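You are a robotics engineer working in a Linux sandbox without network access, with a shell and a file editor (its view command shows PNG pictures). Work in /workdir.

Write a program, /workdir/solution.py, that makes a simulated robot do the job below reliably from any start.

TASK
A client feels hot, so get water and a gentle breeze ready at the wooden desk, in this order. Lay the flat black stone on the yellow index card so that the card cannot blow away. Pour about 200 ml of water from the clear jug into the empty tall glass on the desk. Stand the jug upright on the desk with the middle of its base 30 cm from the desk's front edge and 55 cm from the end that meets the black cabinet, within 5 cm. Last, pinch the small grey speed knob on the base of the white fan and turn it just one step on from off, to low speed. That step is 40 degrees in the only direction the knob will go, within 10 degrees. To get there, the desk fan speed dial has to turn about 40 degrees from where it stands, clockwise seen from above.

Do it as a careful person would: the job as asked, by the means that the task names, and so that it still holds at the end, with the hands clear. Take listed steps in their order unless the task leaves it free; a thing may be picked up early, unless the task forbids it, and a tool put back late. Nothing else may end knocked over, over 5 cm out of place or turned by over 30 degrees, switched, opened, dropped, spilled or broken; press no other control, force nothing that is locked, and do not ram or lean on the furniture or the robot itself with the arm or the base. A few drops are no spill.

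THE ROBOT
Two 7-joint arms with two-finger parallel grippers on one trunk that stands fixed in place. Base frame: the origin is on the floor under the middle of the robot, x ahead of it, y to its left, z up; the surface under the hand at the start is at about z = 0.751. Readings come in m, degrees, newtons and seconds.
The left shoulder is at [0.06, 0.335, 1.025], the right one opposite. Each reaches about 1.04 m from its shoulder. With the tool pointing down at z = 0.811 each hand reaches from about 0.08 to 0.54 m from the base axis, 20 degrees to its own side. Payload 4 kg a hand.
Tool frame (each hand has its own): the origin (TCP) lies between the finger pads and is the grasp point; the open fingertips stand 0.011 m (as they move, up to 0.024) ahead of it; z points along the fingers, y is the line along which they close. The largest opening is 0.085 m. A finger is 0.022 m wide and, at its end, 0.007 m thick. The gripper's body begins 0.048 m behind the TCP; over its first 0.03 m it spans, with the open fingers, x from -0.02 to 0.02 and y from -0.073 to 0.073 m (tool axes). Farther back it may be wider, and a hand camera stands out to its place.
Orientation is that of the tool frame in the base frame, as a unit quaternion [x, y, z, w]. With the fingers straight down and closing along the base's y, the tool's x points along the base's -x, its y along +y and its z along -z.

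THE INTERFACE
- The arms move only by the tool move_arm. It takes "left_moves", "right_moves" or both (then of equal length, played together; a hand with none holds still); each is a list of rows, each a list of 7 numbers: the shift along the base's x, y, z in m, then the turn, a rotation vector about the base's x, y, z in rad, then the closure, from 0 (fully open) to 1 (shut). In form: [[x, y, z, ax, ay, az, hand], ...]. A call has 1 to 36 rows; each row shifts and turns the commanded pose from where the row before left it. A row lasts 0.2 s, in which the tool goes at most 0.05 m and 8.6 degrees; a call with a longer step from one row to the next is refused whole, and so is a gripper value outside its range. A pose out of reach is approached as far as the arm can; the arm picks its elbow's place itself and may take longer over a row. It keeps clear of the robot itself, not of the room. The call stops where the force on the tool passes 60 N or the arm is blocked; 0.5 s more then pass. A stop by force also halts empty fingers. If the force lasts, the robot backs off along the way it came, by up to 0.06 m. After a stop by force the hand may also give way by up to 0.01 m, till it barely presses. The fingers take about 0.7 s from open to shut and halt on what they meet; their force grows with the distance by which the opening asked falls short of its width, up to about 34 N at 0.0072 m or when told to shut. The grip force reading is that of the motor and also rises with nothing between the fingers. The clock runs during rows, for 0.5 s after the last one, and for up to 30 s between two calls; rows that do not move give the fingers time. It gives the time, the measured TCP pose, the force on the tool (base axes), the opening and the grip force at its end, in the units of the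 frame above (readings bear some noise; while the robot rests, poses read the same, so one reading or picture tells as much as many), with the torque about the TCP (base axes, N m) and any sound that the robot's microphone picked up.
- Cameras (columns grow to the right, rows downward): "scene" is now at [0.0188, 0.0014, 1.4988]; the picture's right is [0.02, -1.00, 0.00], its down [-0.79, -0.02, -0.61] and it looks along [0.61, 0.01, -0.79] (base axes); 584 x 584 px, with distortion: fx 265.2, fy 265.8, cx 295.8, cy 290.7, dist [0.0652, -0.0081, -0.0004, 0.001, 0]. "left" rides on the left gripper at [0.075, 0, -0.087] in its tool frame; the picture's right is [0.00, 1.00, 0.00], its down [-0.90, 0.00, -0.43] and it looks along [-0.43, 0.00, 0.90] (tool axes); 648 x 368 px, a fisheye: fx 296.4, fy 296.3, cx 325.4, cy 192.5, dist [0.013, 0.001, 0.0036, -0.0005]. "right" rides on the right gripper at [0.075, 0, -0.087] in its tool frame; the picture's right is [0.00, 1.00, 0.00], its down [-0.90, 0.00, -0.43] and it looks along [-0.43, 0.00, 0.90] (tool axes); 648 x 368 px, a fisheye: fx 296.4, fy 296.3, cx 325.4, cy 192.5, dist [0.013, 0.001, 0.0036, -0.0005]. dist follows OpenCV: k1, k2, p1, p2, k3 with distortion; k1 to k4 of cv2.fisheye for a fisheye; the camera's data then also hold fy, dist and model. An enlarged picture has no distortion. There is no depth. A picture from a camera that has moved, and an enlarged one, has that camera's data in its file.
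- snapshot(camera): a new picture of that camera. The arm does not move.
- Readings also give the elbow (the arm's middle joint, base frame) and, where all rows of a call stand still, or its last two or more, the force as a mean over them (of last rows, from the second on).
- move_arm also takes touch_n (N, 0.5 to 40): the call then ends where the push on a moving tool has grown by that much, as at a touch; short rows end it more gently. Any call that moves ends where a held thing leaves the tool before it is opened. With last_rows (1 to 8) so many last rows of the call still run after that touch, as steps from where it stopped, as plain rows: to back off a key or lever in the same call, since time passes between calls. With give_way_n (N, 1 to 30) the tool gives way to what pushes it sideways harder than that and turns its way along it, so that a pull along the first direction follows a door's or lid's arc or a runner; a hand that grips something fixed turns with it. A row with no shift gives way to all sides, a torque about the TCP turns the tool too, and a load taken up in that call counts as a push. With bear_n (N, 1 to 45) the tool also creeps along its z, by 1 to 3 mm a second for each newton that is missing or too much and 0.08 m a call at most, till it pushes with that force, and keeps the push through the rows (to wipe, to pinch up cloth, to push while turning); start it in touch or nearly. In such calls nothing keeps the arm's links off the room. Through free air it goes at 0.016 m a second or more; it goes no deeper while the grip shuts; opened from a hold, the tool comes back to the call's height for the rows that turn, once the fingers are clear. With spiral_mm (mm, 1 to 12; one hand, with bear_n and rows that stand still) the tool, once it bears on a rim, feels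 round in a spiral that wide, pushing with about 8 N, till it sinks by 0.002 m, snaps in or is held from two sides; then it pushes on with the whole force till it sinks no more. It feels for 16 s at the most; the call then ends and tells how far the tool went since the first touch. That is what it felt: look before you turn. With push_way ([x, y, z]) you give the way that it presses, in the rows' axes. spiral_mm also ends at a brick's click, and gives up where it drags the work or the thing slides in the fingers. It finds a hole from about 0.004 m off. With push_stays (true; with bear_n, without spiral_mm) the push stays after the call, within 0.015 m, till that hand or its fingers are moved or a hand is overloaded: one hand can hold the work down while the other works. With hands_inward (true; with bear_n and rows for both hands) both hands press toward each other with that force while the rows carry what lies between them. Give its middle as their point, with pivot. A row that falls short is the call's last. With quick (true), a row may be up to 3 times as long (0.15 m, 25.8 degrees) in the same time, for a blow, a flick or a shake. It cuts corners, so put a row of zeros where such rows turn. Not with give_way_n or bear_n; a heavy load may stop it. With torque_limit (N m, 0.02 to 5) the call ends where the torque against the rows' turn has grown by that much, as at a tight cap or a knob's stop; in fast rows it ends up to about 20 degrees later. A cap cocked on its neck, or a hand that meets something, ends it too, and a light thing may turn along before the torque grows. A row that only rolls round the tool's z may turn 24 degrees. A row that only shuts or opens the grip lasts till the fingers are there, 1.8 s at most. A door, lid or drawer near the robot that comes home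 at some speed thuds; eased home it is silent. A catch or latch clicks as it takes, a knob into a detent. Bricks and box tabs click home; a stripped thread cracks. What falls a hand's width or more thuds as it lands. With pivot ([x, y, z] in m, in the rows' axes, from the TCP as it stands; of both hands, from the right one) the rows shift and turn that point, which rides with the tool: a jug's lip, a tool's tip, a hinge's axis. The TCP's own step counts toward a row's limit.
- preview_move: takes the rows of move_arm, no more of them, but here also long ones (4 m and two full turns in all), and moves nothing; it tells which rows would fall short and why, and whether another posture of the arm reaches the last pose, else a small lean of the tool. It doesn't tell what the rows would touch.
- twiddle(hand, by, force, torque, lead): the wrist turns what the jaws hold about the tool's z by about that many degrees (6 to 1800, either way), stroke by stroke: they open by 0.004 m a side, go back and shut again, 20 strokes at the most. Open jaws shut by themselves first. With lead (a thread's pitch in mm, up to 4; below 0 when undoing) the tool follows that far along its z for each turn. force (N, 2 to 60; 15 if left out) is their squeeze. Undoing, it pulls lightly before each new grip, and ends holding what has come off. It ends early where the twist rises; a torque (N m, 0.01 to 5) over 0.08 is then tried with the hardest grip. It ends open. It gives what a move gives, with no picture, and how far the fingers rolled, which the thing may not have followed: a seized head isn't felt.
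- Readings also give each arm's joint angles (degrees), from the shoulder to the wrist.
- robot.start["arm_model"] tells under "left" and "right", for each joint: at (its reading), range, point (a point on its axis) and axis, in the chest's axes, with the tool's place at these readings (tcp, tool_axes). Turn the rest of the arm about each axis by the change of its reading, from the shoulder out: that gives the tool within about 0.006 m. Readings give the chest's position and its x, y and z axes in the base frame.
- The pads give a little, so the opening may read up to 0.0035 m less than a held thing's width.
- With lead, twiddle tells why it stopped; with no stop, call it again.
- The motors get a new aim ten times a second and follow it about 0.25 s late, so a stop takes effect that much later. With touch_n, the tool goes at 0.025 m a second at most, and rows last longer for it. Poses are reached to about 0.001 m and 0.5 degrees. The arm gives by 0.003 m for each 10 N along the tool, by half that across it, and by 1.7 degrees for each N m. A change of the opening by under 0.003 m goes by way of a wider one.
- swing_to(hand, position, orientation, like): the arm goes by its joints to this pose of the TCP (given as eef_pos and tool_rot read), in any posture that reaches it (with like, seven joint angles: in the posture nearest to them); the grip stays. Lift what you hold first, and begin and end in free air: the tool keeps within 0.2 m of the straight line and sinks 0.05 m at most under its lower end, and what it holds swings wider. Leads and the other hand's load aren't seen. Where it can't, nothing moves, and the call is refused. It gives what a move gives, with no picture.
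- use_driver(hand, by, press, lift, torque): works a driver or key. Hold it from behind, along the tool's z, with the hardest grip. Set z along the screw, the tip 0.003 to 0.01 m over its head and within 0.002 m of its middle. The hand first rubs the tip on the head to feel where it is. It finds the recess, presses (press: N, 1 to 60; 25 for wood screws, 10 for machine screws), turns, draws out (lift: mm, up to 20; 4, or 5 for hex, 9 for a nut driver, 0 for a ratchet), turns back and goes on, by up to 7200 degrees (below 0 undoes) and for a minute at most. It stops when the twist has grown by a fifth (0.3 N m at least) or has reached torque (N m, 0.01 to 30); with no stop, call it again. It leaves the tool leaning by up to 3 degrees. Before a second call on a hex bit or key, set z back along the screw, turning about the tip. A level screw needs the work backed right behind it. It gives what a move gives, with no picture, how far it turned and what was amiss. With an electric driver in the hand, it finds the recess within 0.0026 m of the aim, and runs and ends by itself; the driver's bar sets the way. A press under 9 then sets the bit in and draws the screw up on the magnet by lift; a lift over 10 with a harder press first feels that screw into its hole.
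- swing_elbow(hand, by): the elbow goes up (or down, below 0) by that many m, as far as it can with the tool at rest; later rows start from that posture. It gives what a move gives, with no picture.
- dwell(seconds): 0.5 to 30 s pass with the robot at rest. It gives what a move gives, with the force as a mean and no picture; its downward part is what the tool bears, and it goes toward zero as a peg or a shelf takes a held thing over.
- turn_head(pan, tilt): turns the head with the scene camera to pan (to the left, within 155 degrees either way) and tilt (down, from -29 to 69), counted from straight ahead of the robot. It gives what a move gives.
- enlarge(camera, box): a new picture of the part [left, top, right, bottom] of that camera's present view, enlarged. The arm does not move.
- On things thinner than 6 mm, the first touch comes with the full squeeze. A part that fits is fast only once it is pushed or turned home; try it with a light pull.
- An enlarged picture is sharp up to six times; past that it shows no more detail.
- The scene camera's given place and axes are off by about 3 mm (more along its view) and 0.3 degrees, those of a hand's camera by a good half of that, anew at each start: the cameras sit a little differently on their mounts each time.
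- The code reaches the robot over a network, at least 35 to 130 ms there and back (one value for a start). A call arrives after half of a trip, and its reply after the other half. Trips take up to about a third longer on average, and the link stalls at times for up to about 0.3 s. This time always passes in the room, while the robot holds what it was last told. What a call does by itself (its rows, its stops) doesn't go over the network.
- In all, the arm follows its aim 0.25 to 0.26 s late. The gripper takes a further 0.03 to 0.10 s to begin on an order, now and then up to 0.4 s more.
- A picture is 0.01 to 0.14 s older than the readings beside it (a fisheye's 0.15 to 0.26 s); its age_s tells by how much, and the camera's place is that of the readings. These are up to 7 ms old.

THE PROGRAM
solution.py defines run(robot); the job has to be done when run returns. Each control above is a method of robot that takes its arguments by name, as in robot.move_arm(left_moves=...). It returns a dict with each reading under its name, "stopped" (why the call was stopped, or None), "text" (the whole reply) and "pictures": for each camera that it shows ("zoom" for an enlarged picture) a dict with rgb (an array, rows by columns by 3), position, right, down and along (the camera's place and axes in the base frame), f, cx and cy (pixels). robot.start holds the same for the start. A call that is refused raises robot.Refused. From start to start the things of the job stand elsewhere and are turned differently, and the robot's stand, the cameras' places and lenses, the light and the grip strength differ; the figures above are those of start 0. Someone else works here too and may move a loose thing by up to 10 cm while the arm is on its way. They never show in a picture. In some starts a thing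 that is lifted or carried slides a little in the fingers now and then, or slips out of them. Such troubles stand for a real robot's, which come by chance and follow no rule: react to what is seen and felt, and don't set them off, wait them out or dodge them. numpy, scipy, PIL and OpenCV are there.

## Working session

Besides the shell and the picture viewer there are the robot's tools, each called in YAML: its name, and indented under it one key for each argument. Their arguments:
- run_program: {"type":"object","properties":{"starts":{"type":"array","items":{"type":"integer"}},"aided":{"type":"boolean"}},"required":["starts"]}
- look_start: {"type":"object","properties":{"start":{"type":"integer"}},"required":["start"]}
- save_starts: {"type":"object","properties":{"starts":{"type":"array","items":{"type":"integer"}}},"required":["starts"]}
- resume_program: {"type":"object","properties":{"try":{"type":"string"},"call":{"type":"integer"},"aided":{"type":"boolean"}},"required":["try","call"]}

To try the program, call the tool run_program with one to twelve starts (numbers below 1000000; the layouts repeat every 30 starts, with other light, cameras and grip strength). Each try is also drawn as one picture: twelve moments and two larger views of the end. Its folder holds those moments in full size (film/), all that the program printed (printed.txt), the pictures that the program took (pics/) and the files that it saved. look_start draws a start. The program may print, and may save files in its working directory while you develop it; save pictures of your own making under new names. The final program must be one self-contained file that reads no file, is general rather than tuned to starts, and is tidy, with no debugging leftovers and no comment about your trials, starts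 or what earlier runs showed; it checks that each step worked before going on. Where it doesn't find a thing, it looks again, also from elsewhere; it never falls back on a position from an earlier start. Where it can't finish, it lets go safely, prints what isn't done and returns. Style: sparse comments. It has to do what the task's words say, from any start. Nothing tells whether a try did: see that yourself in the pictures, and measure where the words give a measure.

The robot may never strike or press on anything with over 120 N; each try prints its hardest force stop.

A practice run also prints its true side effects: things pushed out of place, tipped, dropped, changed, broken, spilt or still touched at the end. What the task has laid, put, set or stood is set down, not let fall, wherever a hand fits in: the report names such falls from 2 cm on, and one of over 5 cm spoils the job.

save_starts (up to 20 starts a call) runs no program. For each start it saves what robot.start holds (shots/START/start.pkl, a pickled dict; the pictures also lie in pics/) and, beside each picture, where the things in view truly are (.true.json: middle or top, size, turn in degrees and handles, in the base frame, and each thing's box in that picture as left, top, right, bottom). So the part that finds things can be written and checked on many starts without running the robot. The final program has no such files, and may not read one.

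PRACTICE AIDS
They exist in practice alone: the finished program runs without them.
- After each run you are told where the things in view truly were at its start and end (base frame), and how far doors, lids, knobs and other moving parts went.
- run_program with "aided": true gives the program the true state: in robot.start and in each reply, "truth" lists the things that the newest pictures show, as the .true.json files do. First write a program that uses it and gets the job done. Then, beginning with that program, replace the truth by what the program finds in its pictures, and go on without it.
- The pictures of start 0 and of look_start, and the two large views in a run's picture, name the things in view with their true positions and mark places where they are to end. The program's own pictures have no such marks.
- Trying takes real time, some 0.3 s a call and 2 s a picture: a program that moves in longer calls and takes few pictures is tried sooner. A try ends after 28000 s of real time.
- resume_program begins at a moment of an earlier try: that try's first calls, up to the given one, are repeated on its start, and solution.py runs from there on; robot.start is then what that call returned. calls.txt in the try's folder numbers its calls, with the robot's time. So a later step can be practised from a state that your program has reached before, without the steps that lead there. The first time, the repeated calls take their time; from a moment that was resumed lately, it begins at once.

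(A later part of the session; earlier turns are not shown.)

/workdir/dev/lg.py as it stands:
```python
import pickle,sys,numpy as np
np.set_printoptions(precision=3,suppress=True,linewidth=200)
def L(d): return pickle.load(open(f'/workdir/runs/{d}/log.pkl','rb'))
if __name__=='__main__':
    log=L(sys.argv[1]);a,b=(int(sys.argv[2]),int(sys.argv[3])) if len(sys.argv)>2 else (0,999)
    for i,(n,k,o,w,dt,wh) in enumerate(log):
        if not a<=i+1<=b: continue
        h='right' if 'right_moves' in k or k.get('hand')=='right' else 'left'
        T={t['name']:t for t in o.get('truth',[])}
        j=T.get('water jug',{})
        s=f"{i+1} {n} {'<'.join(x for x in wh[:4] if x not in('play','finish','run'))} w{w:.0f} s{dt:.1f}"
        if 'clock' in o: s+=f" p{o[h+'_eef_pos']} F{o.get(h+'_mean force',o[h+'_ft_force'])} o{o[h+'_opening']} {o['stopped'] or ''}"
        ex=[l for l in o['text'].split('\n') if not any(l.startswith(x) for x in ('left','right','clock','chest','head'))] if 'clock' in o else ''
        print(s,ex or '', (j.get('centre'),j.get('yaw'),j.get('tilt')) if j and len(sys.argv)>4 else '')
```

```bash
cd /workdir/dev; f(){ python lg.py "$@" | sed 's/\["stopped in.*"\]//; s/stopped in row \([0-9]*\)[^;]*; the commanded[^(]*/STOP\1 /'; }; f 011_start48 44 62 1; f 011_start66 70 75 1; head -20 ../runs/011_start76/printed.txt; f 011_start76 19 78; 
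```

```text
44 swing_to swing<hover<take<move_jug w7 s5.7 p[0.6447, 0.1709, 1.0802] F[-0.8, 0.3, 0.2] o0.0363   ([0.844, 0.048, 0.856], -154.0, 0)
45 move_arm go<hover<take w3 s2.3 p[0.7889, 0.0853, 1.0122] F[-0.3, -0.3, 0.5] o0.0363   ([0.844, 0.048, 0.856], -154.0, 0)
46 snapshot snapshot<hover<take<move_jug w4 s0.0  ([0.844, 0.048, 0.856], -154.0, 0)
47 move_arm go<hover<take w2 s1.5 p[0.781, 0.0843, 1.013] F[0.4, 0.0, -0.8] o0.0363   ([0.844, 0.048, 0.856], -154.0, 0)
48 move_arm go<feel_to<take w6 s4.1 p[0.8323, 0.0994, 0.9607] F[3.7, -0.7, 0.5] o0.0366 STOP10 ([0.844, 0.048, 0.856], -153.0, 0)
49 move_arm go<feel_to<take w4 s2.4 p[0.7799, 0.0838, 1.0145] F[-1.2, 0.3, 0.7] o0.0361   ([0.845, 0.049, 0.856], -153.0, 0)
50 move_arm go<park<clear w3 s2.1 p[0.6398, 0.1691, 1.082] F[0.1, -0.5, 0.0] o0.0361   ([0.845, 0.049, 0.856], -153.0, 0)
51 swing_to swing<park<clear w6 s5.7 p[0.2996, 0.49, 1.2105] F[0.1, -0.1, 0.1] o0.0361   ([0.845, 0.049, 0.856], -153.0, 0)
52 enlarge enlarged<close_up<glance<locate w2 s0.0  ([0.845, 0.049, 0.856], -153.0, 0)
53 enlarge enlarged<close_up<glance<locate w2 s0.0  ([0.845, 0.049, 0.856], -153.0, 0)
54 move_arm open<hover<take w22 s31.4 p[0.2997, 0.49, 1.2104] F[0.42, 0.14, 0.42] o0.0361   ([0.845, 0.049, 0.856], -153.0, 0)
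55 swing_to swing<hover<take<move_jug w6 s5.7 p[0.6452, 0.17, 1.0801] F[1.1, 0.0, 0.5] o0.0361   ([0.845, 0.049, 0.856], -153.0, 0)
56 move_arm go<hover<take w2 s2.3 p[0.7873, 0.0852, 1.0133] F[-0.6, -0.2, 0.4] o0.0361   ([0.845, 0.049, 0.856], -153.0, 0)
57 snapshot snapshot<hover<take<move_jug w3 s0.0  ([0.845, 0.049, 0.856], -153.0, 0)
58 move_arm go<hover<take w2 s1.4 p[0.7808, 0.0849, 1.0133] F[0.3, -0.1, 0.5] o0.0361   ([0.845, 0.049, 0.856], -153.0, 0)
59 move_arm go<feel_to<take w9 s4.6 p[0.8394, 0.1028, 0.954] F[4.1, -0.6, 2.4] o0.0365 STOP12 ([0.844, 0.049, 0.856], -153.0, 0)
60 move_arm go<feel_to<take w4 s2.7 p[0.7791, 0.0814, 1.0127] F[-0.7, -0.3, 0.8] o0.0363   ([0.844, 0.052, 0.856], -146.0, 0)
61 move_arm go<park<clear w2 s2.0 p[0.6407, 0.1676, 1.0801] F[0.0, -0.3, 1.0] o0.0363   ([0.844, 0.052, 0.856], -146.0, 0)
62 swing_to swing<park<clear w5 s5.7 p[0.3004, 0.4902, 1.2103] F[0.0, 0.5, 0.1] o0.0363   ([0.844, 0.052, 0.856], -146.0, 0)
70 snapshot snapshot<hover<take<move_jug w3 s0.0  ([0.944, 0.064, 0.856], 10.0, 0)
71 move_arm go<hover<take w2 s1.3 p[0.8394, 0.0887, 1.012] F[1.1, -0.3, 0.3] o0.0368   ([0.944, 0.064, 0.856], 10.0, 0)
72 move_arm go<feel_to<take w8 s4.8 p[0.9008, 0.1059, 0.9502] F[1.8, -0.3, 1.2] o0.0368 STOP13 ([0.944, 0.064, 0.856], 10.0, 0)
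73 move_arm go<feel_to<take w3 s2.6 p[0.8378, 0.0867, 1.0129] F[-0.2, 0.3, 0.6] o0.0368   ([0.944, 0.064, 0.856], 11.0, 0)
74 move_arm go<park<clear w3 s2.3 p[0.6445, 0.1932, 1.0805] F[0.6, -0.4, 0.0] o0.0368   ([0.944, 0.064, 0.856], 11.0, 0)
75 swing_to swing<park<clear w7 s8.4 p[0.2998, 0.4904, 1.2096] F[-0.3, 0.3, -0.3] o0.0368   ([0.944, 0.064, 0.856], 11.0, 0)
[8]   see jug scene 0.85 [0.8611 0.0466] 7.5
[10]   see glass scene 0.98 [ 0.2833 -0.2083] 0.0
[12]   see stone scene 0.78 [0.2364 0.1122] -2.0
[14]   see card scene 0.92 [0.6614 0.1964] 104.8
[17]   see fan scene 0.75 [ 0.8329 -0.2511] 0.0
[18]   see stone scene 0.78 [0.2368 0.112 ] 175.7
[19]   see card scene 0.92 [0.6616 0.1965] 104.9
[19] lay the stone on the card 0.4 price 0.2 [ 0.    0.    0.    0.45  0.    0.    0.   -0.  ] rise=0.00 height=0.04 drag [0. 0.] target [0.662 0.196] -55
[23]   see stone left 0.57 [0.2469 0.1074] 160.3
Trouble: the left fingers shut to 43 mm.
[33]   see stone scene 0.79 [0.2369 0.1104] -4.3
[34]   see card scene 0.92 [0.6616 0.1964] 104.8
[34] lay the stone on the card 0.44 price 0.24 [ 0.    0.02  0.    0.45  0.    0.    0.   -0.  ] rise=0.00 height=0.04 drag [0. 0.] target [0.662 0.196] 125
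[38]   see stone left 0.7 [0.2388 0.1035] 169.9
[44] set the stone down 0.14 price 0.07 [ 0.    0.    0.    0.28  0.    0.    0.   -0.  ] rise=0.00 height=0.04 target [0.662 0.196] 145
Trouble: the left arm was stopped: stopped in row 35 (left hand): the held thing left the tool; the commanded pose is now the measured one.
[51]   see stone scene 0.26 [0.1738 0.0586] 90.5
[53]   see stone scene 0.9 [0.4388 0.1528] 61.7
[54]   see card scene 0.92 [0.6616 0.1964] 104.8
[54] lay the stone on the card 0.39 price 0.19 [ 0.    0.    0.    0.44  0.    0.    0.   -0.  ] rise=0.00 height=0.04 drag [0. 0.] target [0.662 0.196] 65
19 enlarge enlarged<close_up<glance<locate w2 s0.0  
20 move_arm open<hover<take w5 s20.1 p[0.2999, 0.4902, 1.2097] F[-0.29, -0.03, -0.21] o0.085   
21 swing_to swing<hover<take<lay_stone w4 s4.8 p[0.2747, 0.1089, 1.0801] F[2.2, -0.3, 0.2] o0.085   
22 move_arm go<hover<take w2 s2.4 p[0.2743, 0.1092, 0.8684] F[0.1, -0.3, 0.0] o0.085   
23 snapshot snapshot<hover<take<lay_stone w3 s0.0  
24 move_arm go<hover<take w1 s1.7 p[0.282, 0.0939, 0.8694] F[0.3, -0.5, -0.5] o0.085   
25 move_arm go<feel_to<take w3 s4.9 p[0.2506, 0.1061, 0.7751] F[-0.5, 0.6, -0.6] o0.085   
26 move_arm open<pinch<take w2 s1.7 p[0.2514, 0.1055, 0.7824] F[0.02, 0.77, 12.87] o0.0432   
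27 move_arm open<holds<clear w1 s0.8 p[0.2514, 0.1055, 0.7824] F[0.61, 1.74, 19.7] o0.0432   
28 move_arm go<clear w1 s1.3 p[0.2524, 0.1049, 0.7881] F[0.8, 0.5, 14.4] o0.0361 STOP4 
29 move_arm open<let_go<clear w1 s1.4 p[0.2527, 0.1051, 0.788] F[0.05, 0.04, 1.69] o0.0579   
30 move_arm go<let_go<clear w3 s2.4 p[0.2823, 0.0969, 0.8759] F[0.2, -0.6, -0.8] o0.0579   
31 move_arm go<park<clear w2 s2.1 p[0.2816, 0.0957, 1.0737] F[0.2, 1.0, -0.1] o0.0579   
32 swing_to swing<park<clear w4 s4.7 p[0.2997, 0.4897, 1.2097] F[-0.2, -0.3, -0.6] o0.0579   
33 enlarge enlarged<close_up<glance<locate w2 s0.0  
34 enlarge enlarged<close_up<glance<locate w2 s0.0  
35 move_arm open<hover<take w5 s9.7 p[0.2999, 0.4896, 1.2096] F[0.01, 0.0, 0.33] o0.0853   
36 swing_to swing<hover<take<lay_stone w5 s6.0 p[0.2747, 0.1074, 1.0801] F[-0.5, 0.4, -0.2] o0.0853   
37 move_arm go<hover<take w2 s2.4 p[0.2734, 0.1071, 0.869] F[0.8, -0.2, 0.5] o0.0853   
38 snapshot snapshot<hover<take<lay_stone w2 s0.0  
39 move_arm go<hover<take w1 s1.8 p[0.2758, 0.0966, 0.8685] F[0.1, -0.3, 0.5] o0.0853   
40 move_arm go<feel_to<take w4 s5.2 p[0.2423, 0.1028, 0.7756] F[-0.1, -0.3, 0.2] o0.0853   
41 move_arm open<pinch<take w2 s1.7 p[0.2424, 0.1028, 0.7758] F[-0.11, 0.04, -0.06] o0.0549   
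42 move_arm go<take<lay_stone w1 s1.1 p[0.2426, 0.1027, 0.7854] F[-0.1, -0.6, -0.9] o0.0549   
43 move_arm go<take<lay_stone w2 s1.6 p[0.2424, 0.1022, 0.8152] F[0.1, 0.6, -2.0] o0.0549   
44 move_arm open<holds<take w1 s0.8 p[0.2422, 0.1023, 0.815] F[-0.16, -0.06, -1.24] o0.0549   
45 move_arm go<carry<lay_stone w7 s7.9 p[0.4546, 0.1518, 0.8156] F[0.5, 1.1, 0.0] o0.0 STOP35 (left hand): the held thing left the tool; the commanded pose is now the measured one'] 
46 move_arm open<holds<clear w1 s0.8 p[0.4541, 0.1514, 0.8154] F[-0.32, 0.08, 0.12] o0.0   
47 move_arm open<let_go<clear w1 s1.2 p[0.4541, 0.1514, 0.8154] F[-0.19, 0.0, 0.06] o0.036   
48 move_arm go<let_go<clear w2 s2.4 p[0.4667, 0.1833, 0.9095] F[-0.1, 0.6, 0.7] o0.036   
49 move_arm go<park<clear w2 s1.9 p[0.4663, 0.1835, 1.0795] F[-0.6, 1.0, -0.5] o0.036   
50 swing_to swing<park<clear w4 s5.2 p[0.2995, 0.4898, 1.2095] F[-0.4, 0.6, 0.2] o0.036   
51 enlarge enlarged<close_up<glance<locate w1 s0.0  
52 enlarge enlarged<overview<search<<genexpr> w2 s0.0  
53 enlarge enlarged<close_up<glance<search w2 s0.0  
54 enlarge enlarged<close_up<glance<locate w2 s0.0  
55 move_arm open<hover<take w5 s10.6 p[0.2997, 0.4898, 1.2096] F[0.31, -0.11, -0.14] o0.0853   
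56 swing_to swing<hover<take<lay_stone w4 s3.3 p[0.4207, 0.1193, 1.0793] F[0.1, 0.0, 0.0] o0.0853   
57 move_arm go<hover<take w2 s2.2 p[0.4199, 0.1195, 0.8701] F[0.3, -0.4, 0.2] o0.0853   
58 snapshot snapshot<hover<take<lay_stone w2 s0.0  
59 move_arm go<hover<take w1 s1.3 p[0.4243, 0.1086, 0.8697] F[-0.2, 1.2, 0.8] o0.0853   
60 move_arm go<feel_to<take w5 s5.0 p[0.4404, 0.1382, 0.7759] F[0.0, -0.1, 0.1] o0.0853   
61 move_arm open<pinch<take w2 s1.6 p[0.4404, 0.1382, 0.7761] F[-0.14, 0.06, 0.09] o0.0543   
62 move_arm go<take<lay_stone w2 s1.7 p[0.4403, 0.1367, 0.7938] F[-2.8, 0.5, 14.8] o0.031   
63 move_arm go<take<lay_stone w3 s1.6 p[0.4409, 0.1374, 0.8164] F[1.3, 0.0, 0.6] o0.0128   
64 move_arm open<holds<take w1 s0.8 p[0.4407, 0.1375, 0.8163] F[1.22, -0.18, 0.93] o0.0128   
65 move_arm go<carry<lay_stone w9 s6.1 p[0.6578, 0.1951, 0.818] F[-1.6, -0.5, 4.1] o0.0122   
66 snapshot snapshot<lay_stone w2 s0.0  
67 move_arm go<carry<lay_stone w4 s2.8 p[0.7472, 0.1697, 0.8205] F[-2.7, 0.4, 6.1] o0.0122   
68 snapshot snapshot<lay_stone w2 s0.0  
69 move_arm go<carry<lay_stone w3 s2.0 p[0.7489, 0.2025, 0.82] F[0.2, -2.8, 4.1] o0.0121   
70 snapshot snapshot<lay_stone w2 s0.0  
71 move_arm go<lay_stone w3 s1.8 p[0.7462, 0.1743, 0.8212] F[-0.4, 2.6, 7.1] o0.0117   
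72 move_arm go<set_down<lay_stone w2 s1.3 p[0.7462, 0.1741, 0.8213] F[0.5, 0.0, 0.5] o0.0117 STOP4 
73 move_arm go<set_down<lay_stone w2 s1.0 p[0.7441, 0.1714, 0.8213] F[-0.8, 0.4, 0.9] o0.0117   
74 move_arm open<let_go<set_down w2 s1.4 p[0.7439, 0.1716, 0.8212] F[0.29, 0.2, 0.06] o0.0851   
75 move_arm go<let_go<set_down w2 s2.3 p[0.7123, 0.158, 0.9151] F[0.3, -0.5, -0.1] o0.0851   
76 move_arm go<park<clear w2 s2.2 p[0.6268, 0.1917, 1.0798] F[-0.4, -0.1, 0.2] o0.0851   
77 swing_to swing<park<clear w5 s5.2 p[0.2996, 0.4902, 1.2104] F[-0.8, -0.6, 0.3] o0.0851   
78 enlarge enlarged<close_up<glance<locate w2 s0.0  
```

```bash
cd /workdir; wc -l src/*.py; cat src/a_base.py src/b_vision.py
```

```text
   85 src/a_base.py
  190 src/b_vision.py
   68 src/c_desk.py
  246 src/d_arm.py
  524 src/e_job.py
 1113 total
"""Weights the card with the stone, pours a glass of water, stands the jug in its place and sets the fan to low."""
from contextlib import suppress
from dataclasses import dataclass
from types import SimpleNamespace

import cv2
import numpy as np
from numpy.linalg import inv, norm
from scipy import ndimage, stats
from scipy.spatial.transform import Rotation

DESK = 0.751
RNG = np.random.default_rng(0)


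class Failed(Exception):
    """A step could not be done."""


# Poses are 4 x 4 matrices, or stacks of them. Angles are in degrees.

def shift(x=0.0, y=0.0, z=0.0):
    offset = np.stack(np.broadcast_arrays(x, y, z), -1)
    pose = np.tile(np.eye(4), offset.shape[:-1] + (1, 1))
    pose[..., :3, 3] = offset
    return pose


def turn(axis, degrees):
    i, j = {'x': (1, 2), 'y': (2, 0), 'z': (0, 1)}[axis]
    angle = np.radians(degrees)
    pose = shift(np.zeros_like(angle))
    pose[..., i, i] = pose[..., j, j] = np.cos(angle)
    pose[..., j, i], pose[..., i, j] = np.sin(angle), -np.sin(angle)
    return pose


def standing(x, y, heading=0.0):
    return shift(x, y, DESK) @ turn('z', heading)


def aimed(heading, pitch):
    """The tool pointing along heading and down by pitch, its camera on top."""
    return turn('z', heading) @ turn('y', pitch + 90) @ turn('z', 180)


def place(pose):
    return pose[..., :3, 3]


def spot(pose):
    return pose[..., :2, 3]


def heading_of(pose):
    return np.degrees(np.arctan2(pose[..., 1, 0], pose[..., 0, 0]))


def tilt_of(pose):
    return np.degrees(np.arccos(pose[2, 2]))


def wrapped(degrees, period=360):
    return (degrees + period / 2) % period - period / 2


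def carried(pose, points):
    return points @ np.swapaxes(pose[..., :3, :3], -1, -2) + place(pose)[..., None, :]


def twist(start, end):
    """The shift and the rotation vector that lead from one pose to another."""
    spin = Rotation.from_matrix(end[..., :3, :3] @ np.swapaxes(start[..., :3, :3], -1, -2)).as_rotvec()
    return np.concatenate([place(end) - place(start), spin], -1)


def twisted(pose, by):
    moved = np.array(np.broadcast_to(pose, by.shape[:-1] + (4, 4)))
    moved[..., :3, :3] = Rotation.from_rotvec(by[..., 3:]).as_matrix() @ moved[..., :3, :3]
    moved[..., :3, 3] += by[..., :3]
    return moved


def combinations(*choices):
    return [grid.ravel() for grid in np.meshgrid(*choices, indexing='ij')]


# Seeing

@dataclass(eq=False)
class Thing:
    """A thing's outline (a dark line, or an edge with the lower shade inside) and its bulk as upright cylinders."""
    name: str
    points: np.ndarray
    shade: tuple
    contrast: float
    width: float
    enough: float
    line: bool = False
    period: float = 360
    farthest: float = 1.1
    bulk: tuple = ()  # x, y, radius, bottom, top


AROUND = np.linspace(-np.pi, np.pi, 48, endpoint=False)


def ring(radius, height, squash=1.0):
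    return np.stack(np.broadcast_arrays(radius * np.cos(AROUND), squash * radius * np.sin(AROUND), height), -1)


def oblong(length, width, height):
    corners = np.array([(-1, -1), (1, -1), (1, 1), (-1, 1), (-1, -1)]) * (length / 2, width / 2)
    sides = np.concatenate([np.linspace(a, b, 10)[1:-1] for a, b in zip(corners, corners[1:])])
    return np.column_stack([sides, np.full(len(sides), height)])


GREY = np.array([0.3, 0.5, 0.2])
CARD_SIZE = np.array([0.127, 0.076])
JUG = Thing('jug', ring(0.0488 + 0.0131 * np.exp(-(AROUND / 0.346) ** 2), 0.209), GREY, 0.35, 0.003, 0.42, line=True,
            bulk=((0, 0, 0.062, 0, 0.21), (-0.085, 0, 0.028, 0.04, 0.19)))
GLASS = Thing('glass', ring(0.0332, 0.157), GREY, 0.35, 0.003, 0.42, line=True, period=0,
              bulk=((0, 0, 0.036, 0, 0.158),))
STONE = Thing('stone', ring(0.0375, 0.011, 0.755), (2, 0, -1), 0.9, 0.006, 0.62, period=180, farthest=0.82,
              bulk=((-0.009, 0, 0.029, 0, 0.024), (0.009, 0, 0.029, 0, 0.024)))
CARD = Thing('card', oblong(*CARD_SIZE, 0.002), (-0.5, -0.5, 1), 0.8, 0.005, 0.4, period=180,
             bulk=((-0.03, 0, 0.048, 0, 0.002), (0.03, 0, 0.048, 0, 0.002)))
FAN = Thing('fan', ring(0.108, 0.006), (1, 0, -1), 0.25, 0.006, 0.5, period=0,
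            bulk=tuple((-0.02, y, 0.06, 0.12, 0.41) for y in (-0.085, 0, 0.085)))
KNOB = Thing('knob', ring(0.0152, np.where(np.cos(AROUND) < 0, 0.036, 0.05)), GREY, 0.4, 0.002, 0.45, period=0)
MARK = Thing('mark', oblong(0.0075, 0.0022, 0.061), -GREY, 0.4, 0.0006, 0.45, period=180)
LIP = shift(0.062, 0, 0.209)


def cylinders(things):
    """The bulk of things at their poses, in the base frame."""
    return np.array([(*spot(pose @ shift(x, y)), radius, DESK + bottom, DESK + top)
                     for thing, pose in things.items() for x, y, radius, bottom, top in thing.bulk])


class Picture:
    def __init__(self, data, camera):
        self.data, self.camera = data, camera
        self.eye = np.array(data['position'], float)
        self.axes = np.array([data['right'], data['down'], data['along']], np.float32)
        self.light = np.log(data['rgb'].astype(np.float32) + 6)

    def project(self, points):
        data = self.data
        x, y, z = np.moveaxis((points - self.eye).astype(np.float32) @ self.axes.T, -1, 0)
        k = [float(value) for value in data.get('dist', ())]
        if data.get('model') == 'fisheye':
            radius = np.hypot(x, y) + 1e-9
            angle = np.arctan2(radius, z)
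            scale = angle * np.polyval(k[::-1] + [1], angle ** 2) / radius
        else:
            scale = 1 / np.maximum(z, 1e-3)
            if k:
                scale *= np.polyval([k[4], k[1], k[0], 1], np.minimum((x * x + y * y) * scale ** 2, 4))
        pixels = [data['f'] * x * scale + data['cx'], data.get('fy', data['f']) * y * scale + data['cy']]
        return np.stack(pixels, -1).astype(np.float32)

    def pixels_across(self, length, near):
        return length * self.data['f'] / max(0.1, norm(near - self.eye))

    def scorer(self, thing, near):
        """A function that tells, from 0 to 1, how much of the thing's outline shows at each of some poses."""
        reach = max(1.3, self.pixels_across(thing.width, near))
        image = cv2.GaussianBlur(self.light @ np.float32(thing.shade), (0, 0), 0.35 * reach)

        def score(poses):
            pixels = self.project(carried(poses, thing.points))
            along = np.roll(pixels, -1, 1) - np.roll(pixels, 1, 1)
            out = along[..., ::-1] * np.float32([-reach, reach]) / (np.hypot(along[..., :1], along[..., 1:]) + 1e-6)
            inner, outer = sample(image, pixels - out), sample(image, pixels + out)
            contrast = np.minimum(inner, outer) - sample(image, pixels) if thing.line else outer - inner
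            return np.tanh(np.fmax(contrast, 0) / thing.contrast).mean(1)
        return score

    def matches(self, thing, near, reach, count=1):
        """The thing's likeliest poses on the desk within reach of a spot, as (score, pose)."""
        score = self.scorer(thing, centre_of(thing, near))
        pitch = thing.width * (0.8 if thing.line else 1.2)
        x, y = (np.arange(low, high, pitch) for low, high in zip(near - reach, near + reach))
        grid = np.column_stack(combinations(x, y, np.arange(0, 180, 15) if thing.period == 180 else [0]))
        scores = np.concatenate([score(standing(*part.T)) for part in np.array_split(grid, len(grid) // 5000 + 1)])
        found = []
        for _ in range(count):
            seed = grid[scores.argmax()]
            scores[norm(grid[:, :2] - seed[:2], axis=1) < 0.04] = 0
            step = np.array([pitch, pitch, 10 if thing.period else 0])
            trials = seed + RNG.uniform(-1, 1, (3000, 3)) * (1.5 * pitch, 1.5 * pitch, thing.period / 2)
            best, top = climb(lambda values: score(standing(*values.T)), trials, step / 2)
            found.append((top, standing(*best)))
        return sorted(found, key=lambda each: -each[0])

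    def find(self, thing, near, reach, hidden=0.0):
        """The thing's pose, or None. So large a share of its outline may be hidden."""
        score, pose = self.matches(thing, near, reach, 2 if reach > 0.05 else 1)[0]
        return pose if score > thing.enough * (1 - hidden) else None

    def find_held_jug(self, expected, tool):
        """The jug's pose in the fingers, where it may have swung a lot and slid a little, or None."""
        mouth = expected @ shift(z=LIP[2, 3])
        score = self.scorer(JUG, place(mouth))
        spread = np.array([0.012, 0.012, 0.012, 0.08, 0.08, 0.08])

        def fit(changes):
            moves = twisted(mouth, changes) @ inv(mouth)
            slide = norm(place(moves @ tool) - place(tool), axis=1)
            return score(moves @ expected) - (slide / 0.045) ** 2 - (norm(changes[:, 3:], axis=1) / 0.9) ** 2

        best, top = climb(fit, spread * RNG.normal(size=(12000, 6)), spread / 3, 20)
        return twisted(mouth, best) @ inv(mouth) @ expected if top > 0.3 else None


def sample(image, pixels):
    return cv2.remap(image, pixels, None, cv2.INTER_LINEAR, borderValue=(np.nan,) * 4)


def centre_of(thing, near):
    return np.array([*near, DESK + thing.points[:, 2].mean()])


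def climb(score, trials, step, rounds=14):
    """The best of the trials, bettered by ever smaller random steps, and its score."""
    for _ in range(rounds):
        best = trials[np.argsort(-score(trials))[:20]]
        trials = np.concatenate([best, np.repeat(best, 15, 0) + step * RNG.normal(size=(300, len(step)))])
        step = step * 0.02 ** (1 / rounds)
    scores = score(trials)
    return trials[scores.argmax()], scores.max()


class Eyes:
    def __init__(self, robot):
        self.robot, self.pan, self.head = robot, None, None

    def face(self, pan):
        if pan != self.pan:
            self.robot.turn_head(pan=pan, tilt=52)
            self.pan, self.head = pan, self.snapshot('scene')
        return self.head

    def snapshot(self, camera):
        return Picture(self.robot.snapshot(camera=camera)['pictures'][camera], camera)

    def enlarged(self, view, middle, half):
        size = np.array(view.light.shape[1::-1])
        half = np.clip(half, 20, size.min() / 2)
        middle = np.clip(middle, half, size - half)
        box = [int(edge) for edge in (*(middle - half), *(middle + half))]
        return Picture(self.robot.enlarge(camera=view.camera, box=box)['pictures']['zoom'], view.camera)

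    def overview(self):
        data = self.head.data
        return self.enlarged(self.head, (data['cx'], data['cy']), 0.78 * data['f'])

    def close_up(self, point, radius, view=None):
        view = view or self.head
        return self.enlarged(view, view.project(point), view.pixels_across(radius, point))

    def glance(self, thing, near, reach, view=None):
        radius = reach + norm(thing.points[:, :2], axis=1).max() + 0.02
        return self.close_up(centre_of(thing, near), radius, view).find(thing, near, reach)

    def search(self, thing, view):
        """Looks all over the desk, and then closely at the likeliest places."""
        picture = self.overview() if view is self.head else view
        middle, reach = np.array([(0.16 + thing.farthest) / 2, 0]), np.array([(thing.farthest - 0.16) / 2, 0.52])
        for _, guess in picture.matches(thing, middle, reach, 5):
            pose = self.glance(thing, spot(guess), 0.04, view)
            if pose is not None:
                return pose
        return None
```

```bash
cd /workdir; cat src/c_desk.py src/d_arm.py
```

```text
class Desk:
    """The desk's edges and a rough height map of what stays on it, from one picture of the head camera."""
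    CELL = 0.005
    LOW = (0.1, -0.75)
    HEIGHTS = (0.02, 0.05, 0.075, 0.1, 0.24)
    END_CAP = 0.058  # the dark, rounded end of the top, beyond the wood

    def __init__(self, picture, loose):
        x, y = np.meshgrid(*(np.arange(low, low + size, self.CELL) for low, size in zip(self.LOW, (1.1, 1.6))),
                           indexing='ij')
        cells = np.dstack([x, y, np.full_like(x, DESK)])
        light = sample(cv2.GaussianBlur(picture.light, (0, 0), 1), picture.project(cells))
        warmth = light[..., 0] - light[..., 2]
        wood = (abs(x - 0.5) < 0.2) & (abs(y) < 0.35) & np.isfinite(warmth)
        lit = light[..., 1] > np.median(light[wood, 1]) - 1.1
        redder = warmth - np.median(warmth[wood])
        trend = np.dstack([np.ones_like(x), x, y, x * y, y * y])
        for _ in range(3):
            labels, _ = ndimage.label(ndimage.binary_opening((abs(redder) < 0.13) & lit, iterations=2))
            wood = labels == np.bincount(labels[labels > 0]).argmax()
            redder = warmth - trend @ np.linalg.lstsq(trend[wood], warmth[wood], rcond=None)[0]

        columns, rows = (wood.sum(0) > 30) & (abs(y[0]) < 0.4), wood.sum(1) > 30
        slope = stats.siegelslopes(np.where(wood, x, 9).min(0)[columns], y[0, columns])[0]
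        self.inward = np.array([1, -slope]) / np.hypot(1, slope)
        self.leftward = np.array([-self.inward[1], self.inward[0]])
        depth, along = cells[..., :2] @ self.inward, cells[..., :2] @ self.leftward
        self.front = np.median(np.where(wood, depth, 9).min(0)[columns])
        self.back = np.percentile(np.where(wood, depth, 0).max(0)[columns], 70)
        self.end = np.percentile(np.where(wood, along, 9).min(1)[rows], 25) - self.END_CAP
        if not 0.6 < self.back - self.front < 1.0 or not self.LOW[1] < self.end < -0.2:
            raise Failed("the desk's edges are not to be seen")

        for *middle, radius, bottom, top in cylinders(loose):
            points = np.concatenate([ring(radius + 0.02, bottom), ring(radius + 0.02, top)]) + (*middle, 0)
            shadow = picture.eye + (points - picture.eye) * (DESK - picture.eye[2]) / (points - picture.eye)[:, 2:]
            hull = cv2.convexHull(np.int32((shadow[:, 1::-1] - self.LOW[::-1]) / self.CELL))
            covered = cv2.fillConvexPoly(np.zeros(x.shape, np.uint8), hull, 1) > 0
            wood |= covered & ((top < DESK + 0.05) | (redder < 0.2))
        on_top = (depth > self.front + 0.01) & (depth < self.back - 0.01) & (along > self.end + self.END_CAP + 0.01)
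        clutter = ndimage.binary_opening(~wood & on_top & np.isfinite(warmth))

        # A thing is no taller than its silhouette allows; only those that reach up to the wall count as tall.
        labels, _ = ndimage.label(clutter)
        tall = clutter & np.isin(labels, labels[depth > self.back - 0.03])
        gaps = []
        for below in (0,) + self.HEIGHTS[:-1]:
            stretch = (picture.eye[2] - DESK) / (picture.eye[2] - DESK - below)
            behind = picture.eye[:2] + (cells[..., :2] - picture.eye[:2]) * stretch
            clutter = clutter & self.lookup(~wood, behind) & (tall if below == self.HEIGHTS[-2] else True)
            gaps.append(ndimage.distance_transform_edt(~clutter) * self.CELL)
        self.gaps = np.dstack(gaps)

    def lookup(self, grid, spots):
        index = np.clip(np.rint((spots - self.LOW) / self.CELL).astype(int), 0, np.array(grid.shape[:2]) - 1)
        return grid[index[..., 0], index[..., 1]]

    def at(self, from_front, from_end):
        return (np.multiply.outer(self.front + from_front, self.inward)
                + np.multiply.outer(self.end + from_end, self.leftward))

    def room(self, points):
        """How far the points are from the wall and from the things that stay where they are."""
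        above = np.maximum(points[..., 2:] - DESK - self.HEIGHTS, 0)
        nearest = np.sqrt((self.lookup(self.gaps, points[..., :2]) ** 2 + above ** 2).min(-1))
        return np.minimum(nearest, self.back + 0.03 - points[..., :2] @ self.inward)


# Moving

SLOW = 0.07


class Chain:
    """An arm's kinematics, for many postures at once."""

    def __init__(self, start, side):
        model = start['arm_model'][side]
        chest = shift(*start['chest position'])
        chest[:3, :3] = np.transpose(start['chest axes'])
        self.zero = np.radians(model['at'])
        self.low, self.high = np.radians(model['range']).T
        self.points = carried(chest, np.array(model['point']))
        axes = np.array(model['axis']) @ chest[:3, :3].T
        self.axes = axes / norm(axes, axis=1, keepdims=True)
        self.screws = np.zeros((7, 4, 4))
        self.screws[:, :3, :3] = np.cross(np.eye(3), self.axes[:, None])
        self.screws[:, :3, 3] = np.cross(self.points, self.axes)
        self.tool = chest @ shift(*model['tcp'])
        self.tool[:3, :3] = Rotation.from_matrix(chest[:3, :3] @ np.transpose(model['tool_axes'])).as_matrix()

    def forward(self, joints):
        """The tool's pose, and each joint's point and axis."""
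        pose, points, axes = shift(np.zeros(len(joints))), [], []
        for angle, screw, point, axis in zip((joints - self.zero).T[..., None, None], self.screws, self.points, self.axes):
            points.append(pose[:, :3, :3] @ point + place(pose))
            axes.append(pose[:, :3, :3] @ axis)
            pose = pose @ (np.eye(4) + np.sin(angle) * screw + (1 - np.cos(angle)) * (screw @ screw))
        return pose @ self.tool, np.stack(points, 1), np.stack(axes, 1)

    def toward(self, joints, target, rounds):
        """Follows the target with the least motion of the joints, as the robot does."""
        for _ in range(rounds):
            tool, points, axes = self.forward(joints)
            effects = np.concatenate([np.cross(axes, place(tool)[:, None] - points), axes], -1)
            square = np.swapaxes(effects, 1, 2) @ effects + 1e-4 * np.eye(6)
            change = (effects @ np.linalg.solve(square, twist(tool, target)[..., None]))[..., 0]
            change /= np.maximum(1, abs(change).max(1, keepdims=True) / 0.3)
            joints = np.clip(joints + change, self.low, self.high)
        return joints


class Arm:
    WIDEST = 0.085

    def __init__(self, robot, side):
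        self.robot, self.side = robot, side
        self.chain = Chain(robot.start, side)
        self.outward = np.sign(self.chain.points[1, 1])
        self.rest = shift(0.3, 0.49 * self.outward, 1.21) @ aimed(0, 90)
        self.closure = 0.0
        self.read(robot.start)
        self.aim = self.pose

    def read(self, reply):
        self.pose = shift(*reply[f'{self.side}_eef_pos'])
        self.pose[:3, :3] = Rotation.from_quat(reply[f'{self.side}_tool_rot']).as_matrix()
        self.joints = np.radians(reply[f'{self.side}_joint angles'])
        self.opening = reply[f'{self.side}_opening']
        self.load = -reply.get(f'{self.side}_mean force', reply[f'{self.side}_ft_force'])[2]
        if reply['stopped']:
            self.aim = self.pose
        return reply['stopped']

    def play(self, steps, **options):
        rows = [[*map(float, step), float(self.closure)] for step in steps]
        return self.read(self.robot.move_arm(**{f'{self.side}_moves': rows}, **options))

    def go(self, pose, speed=0.15, touch=None):
        """Moves straight to a pose, easing in and out. With touch (N) it returns False if it met something."""
        by = twist(self.aim, pose)
        count = int(max(norm(by[:3]), norm(by[3:]) / 3) / (0.2 * speed)) + 2
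        time = np.linspace(0, 1, count + 1)
        steps = np.outer(np.diff(3 * time ** 2 - 2 * time ** 3), by)
        for first in range(0, count, 36):
            stop = self.play(steps[first:first + 36], **({'touch_n': touch} if touch else {}))
            if stop and not touch:
                raise Failed(f'the {self.side} arm was stopped: {stop}')
            if stop:
                return False
        self.aim = pose
        return True

    def feel_to(self, pose):
        """Moves slowly to a pose, and backs off if something is in the way."""
        start = self.aim
        self.go(pose, 0.04, touch=4)
        if norm(place(self.pose) - place(pose)) > 0.008:
            self.go(start, 0.05)
            raise Failed(f'the {self.side} hand met something on its way')

    def wipe(self, by):
        """Slides the fingertips sideways, pressing lightly on what they touch."""
        self.play([np.array([*by, 0, 0, 0, 0]) / 10] * 10, bear_n=5)
        self.aim = self.pose

    def swing(self, pose, like):
        try:
            self.read(self.robot.swing_to(hand=self.side, position=place(pose).tolist(), like=np.degrees(like).tolist(),
                                          orientation=Rotation.from_matrix(pose[:3, :3]).as_quat().tolist()))
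            self.aim = self.pose
        except self.robot.Refused:
            self.go(pose)

    def open(self, width):
        self.closure = 1 - min(width, self.WIDEST) / self.WIDEST
        self.play([np.zeros(6)])

    def pinch(self, thinnest, thickest):
        self.open(0)
        if not thinnest < self.opening < thickest:
            raise Failed(f'the {self.side} fingers shut to {self.opening * 1000:.0f} mm')

    def holds(self):
        if self.closure == 1:
            self.open(0)
        return self.closure == 1 and self.opening > 0.003

    def let_go(self, width):
        self.open(width)
        self.go(self.aim @ shift(z=-0.1), SLOW)

    def weigh(self, seconds):
        self.read(self.robot.dwell(seconds=seconds))
        return self.load

    def overhead(self, pose):
        """The pose raised above the loose things and drawn in, where the arm is free to swing."""
        raised = shift(z=np.maximum(0, 1.08 - place(pose)[..., 2])) @ pose
        wrist = place(raised @ shift(z=-0.31)) - self.chain.points[1]
        far = norm(wrist[..., :2], axis=-1)
        excess = np.maximum(far - np.sqrt(np.maximum(0.62 ** 2 - wrist[..., 2] ** 2, 0.1)), place(pose)[..., 0] - 0.62)
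        return shift(*(-np.maximum(excess, 0) / far * wrist[..., :2].T)) @ raised

    def park(self):
        if norm(place(self.aim) - place(self.rest)) > 0.02:
            self.go(self.overhead(self.aim))
            self.swing(self.rest, np.radians([0, 0, 0, 80, 0, 100, 0]))


# Balls (x, y, z, radius) that fill the hand with its camera, and the jug.
HAND = np.array([(0, 0, -0.11, 0.042), (0, 0, -0.2, 0.048), (0, 0, -0.31, 0.055)]
                + [(x, side * y, z, radius) for side in (-1, 1) for x, y, z, radius in
                   ((0, 0.036, -0.015, 0.012), (0, 0.05, -0.06, 0.024), (0.07, 0.02, -0.095, 0.022),
                    (0.05, 0.025, -0.175, 0.028))])
JUG_BALLS = np.array([(0, 0, 0.065, 0.06), (0, 0, 0.16, 0.054), (0.055, 0, 0.2, 0.01), (-0.085, 0, 0.11, 0.03)]
                     + [(*point, 0) for point in ring(0.06, 0)[::6]])
STONE_BALLS = np.array([(*point, 0) for point in ring(0.037, 0, 0.76)[::8]])
HOPELESS = 10
POSTURES = np.radians([(0, 30, 0, 90, 0, 50, 0), (-30, 45, -40, 95, 0, 40, 35), (-55, 65, -78, 100, 0, 30, 70)])


class Ways:
    """Many ways that an arm might go, tried side by side. A way is dearer the nearer it comes to a limit or a thing.

    each holds an array for every choice made so far, with an entry for each way.
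    """

    def __init__(self, arm, room, **chosen):
        self.arm, self.room, self.balls = arm, room, None
        first = dict(chosen, joints=arm.joints, tool=arm.aim, load=0.0, price=0.0, strain=np.zeros(8))
        self.each = SimpleNamespace(**{name: np.array([value]) for name, value in first.items()})

    def costs(self):
        return self.each.price + (self.each.strain ** 2).sum(1) + HOPELESS * (self.each.strain.max(1) >= 1)

    def pick(self, index):
        vars(self.each).update({name: values[index] for name, values in vars(self.each).items()})

    def keep(self, count=None):
        order = np.argsort(self.costs())[:count]
        self.pick(order[:max(1, (self.costs()[order] < HOPELESS).sum())])

    def branch(self, price=0.0, **choices):
        """Goes on from every way with every one of the choices."""
        count = len(next(iter(choices.values())))
        old, new = combinations(np.arange(len(self.each.price)), np.arange(count))
        self.pick(old)
        vars(self.each).update({name: np.asarray(values)[new] for name, values in choices.items()})
        self.each.price = self.each.price + np.broadcast_to(price, count)[new]

    def best(self, purpose):
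        self.keep(1)
        if self.costs()[0] >= HOPELESS:
            raise Failed(f'the arm has no way to {purpose}')
        return SimpleNamespace(**{name: values[0] for name, values in vars(self.each).items()})

    def body(self, joints):
        """Balls that fill the arm from the elbow on, as middles and radii."""
        tool, points, _ = self.arm.chain.forward(joints)
        forearm = np.linspace(points[:, 3], points[:, 5], 4, endpoint=False, axis=1)
        return np.concatenate([carried(tool, HAND[:, :3]), forearm], 1), np.concatenate([HAND[:, 3], [0.055] * 4])

    def arrive(self, joints, target=None, haste=0.0, sideways=True):
        """Notes how much of each margin the postures use up: nothing at 0, all of it at 1."""
        chain, each = self.arm.chain, self.each
        tool, points, axes = chain.forward(joints)
        miss = 0 if target is None else norm(twist(tool, target) * (1, 1, 1, 0.2, 0.2, 0.2), axis=1)
        slack = np.minimum(joints - chain.low, chain.high - joints).min(1)
        shoulder, elbow, wrist = points[:, 1], points[:, 3], points[:, 5]
        moment = 19.4 * (elbow + wrist - 2 * shoulder) + (10.4 + each.load[:, None]) * (place(tool) - shoulder)
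        torque = abs(np.cross(axes[:, 1], moment)[:, 2])
        middles, radii = self.body(joints)
        arm_room = (np.minimum(self.room(middles), middles[..., 2] - DESK + 0.025) - radii).min(1)
        held_room = 1
        if self.balls is not None:
            held_room = (self.room(carried(tool @ inv(each.held), self.balls[:, :3])) - self.balls[:, 3]).min(1)
        strain = [miss / 0.004 - 0.25, 1 - slack / 0.25, haste / 6 - 0.5, abs(joints[:, 5]) / 4,
                  (1.0 - elbow[:, 2]) / 0.1, (torque - 30) / 5, 1 - arm_room / 0.045, (1 - held_room / 0.03) * sideways]
        each.strain = np.maximum(each.strain, np.stack(np.broadcast_arrays(*strain), 1))

    def enter(self, pose):
        """Swings the arm by its joints to over the poses, in several postures."""
        each = self.each
        each.tool = each.entry = self.arm.overhead(pose)
        self.branch(like=POSTURES)
        each.like = self.arm.chain.toward(each.like, each.entry, 25)
        for share in np.arange(1, 8) / 8:
            self.arrive(each.joints + share * (each.like - each.joints))
        each.joints = each.like
        self.arrive(each.joints, each.entry)
        self.keep()

    def go(self, target):
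        each = self.each
        by = twist(each.tool, target)
        length = 4 * norm(by[:, :3], axis=1) + norm(by[:, 3:], axis=1)
        count = int(length.max() / 0.16) + 1
        for share in np.arange(1, count + 1) / count:
            pose = twisted(each.tool, share * by)
            joints = self.arm.chain.toward(each.joints, pose, 3)
            haste = abs(joints - each.joints).max(1) / (length / count + 0.02)
            self.arrive(joints, pose, haste, norm(by[:, :2], axis=1) > 0.02)
            each.price = each.price + 0.02 * norm(joints - each.joints, axis=1)
            each.joints = joints
        each.tool = target
        self.keep()

    def follow(self, route):
        """Goes through the poses that route(each) lists."""
        for index in range(len(route(self.each))):
            self.go(route(self.each)[index])
```

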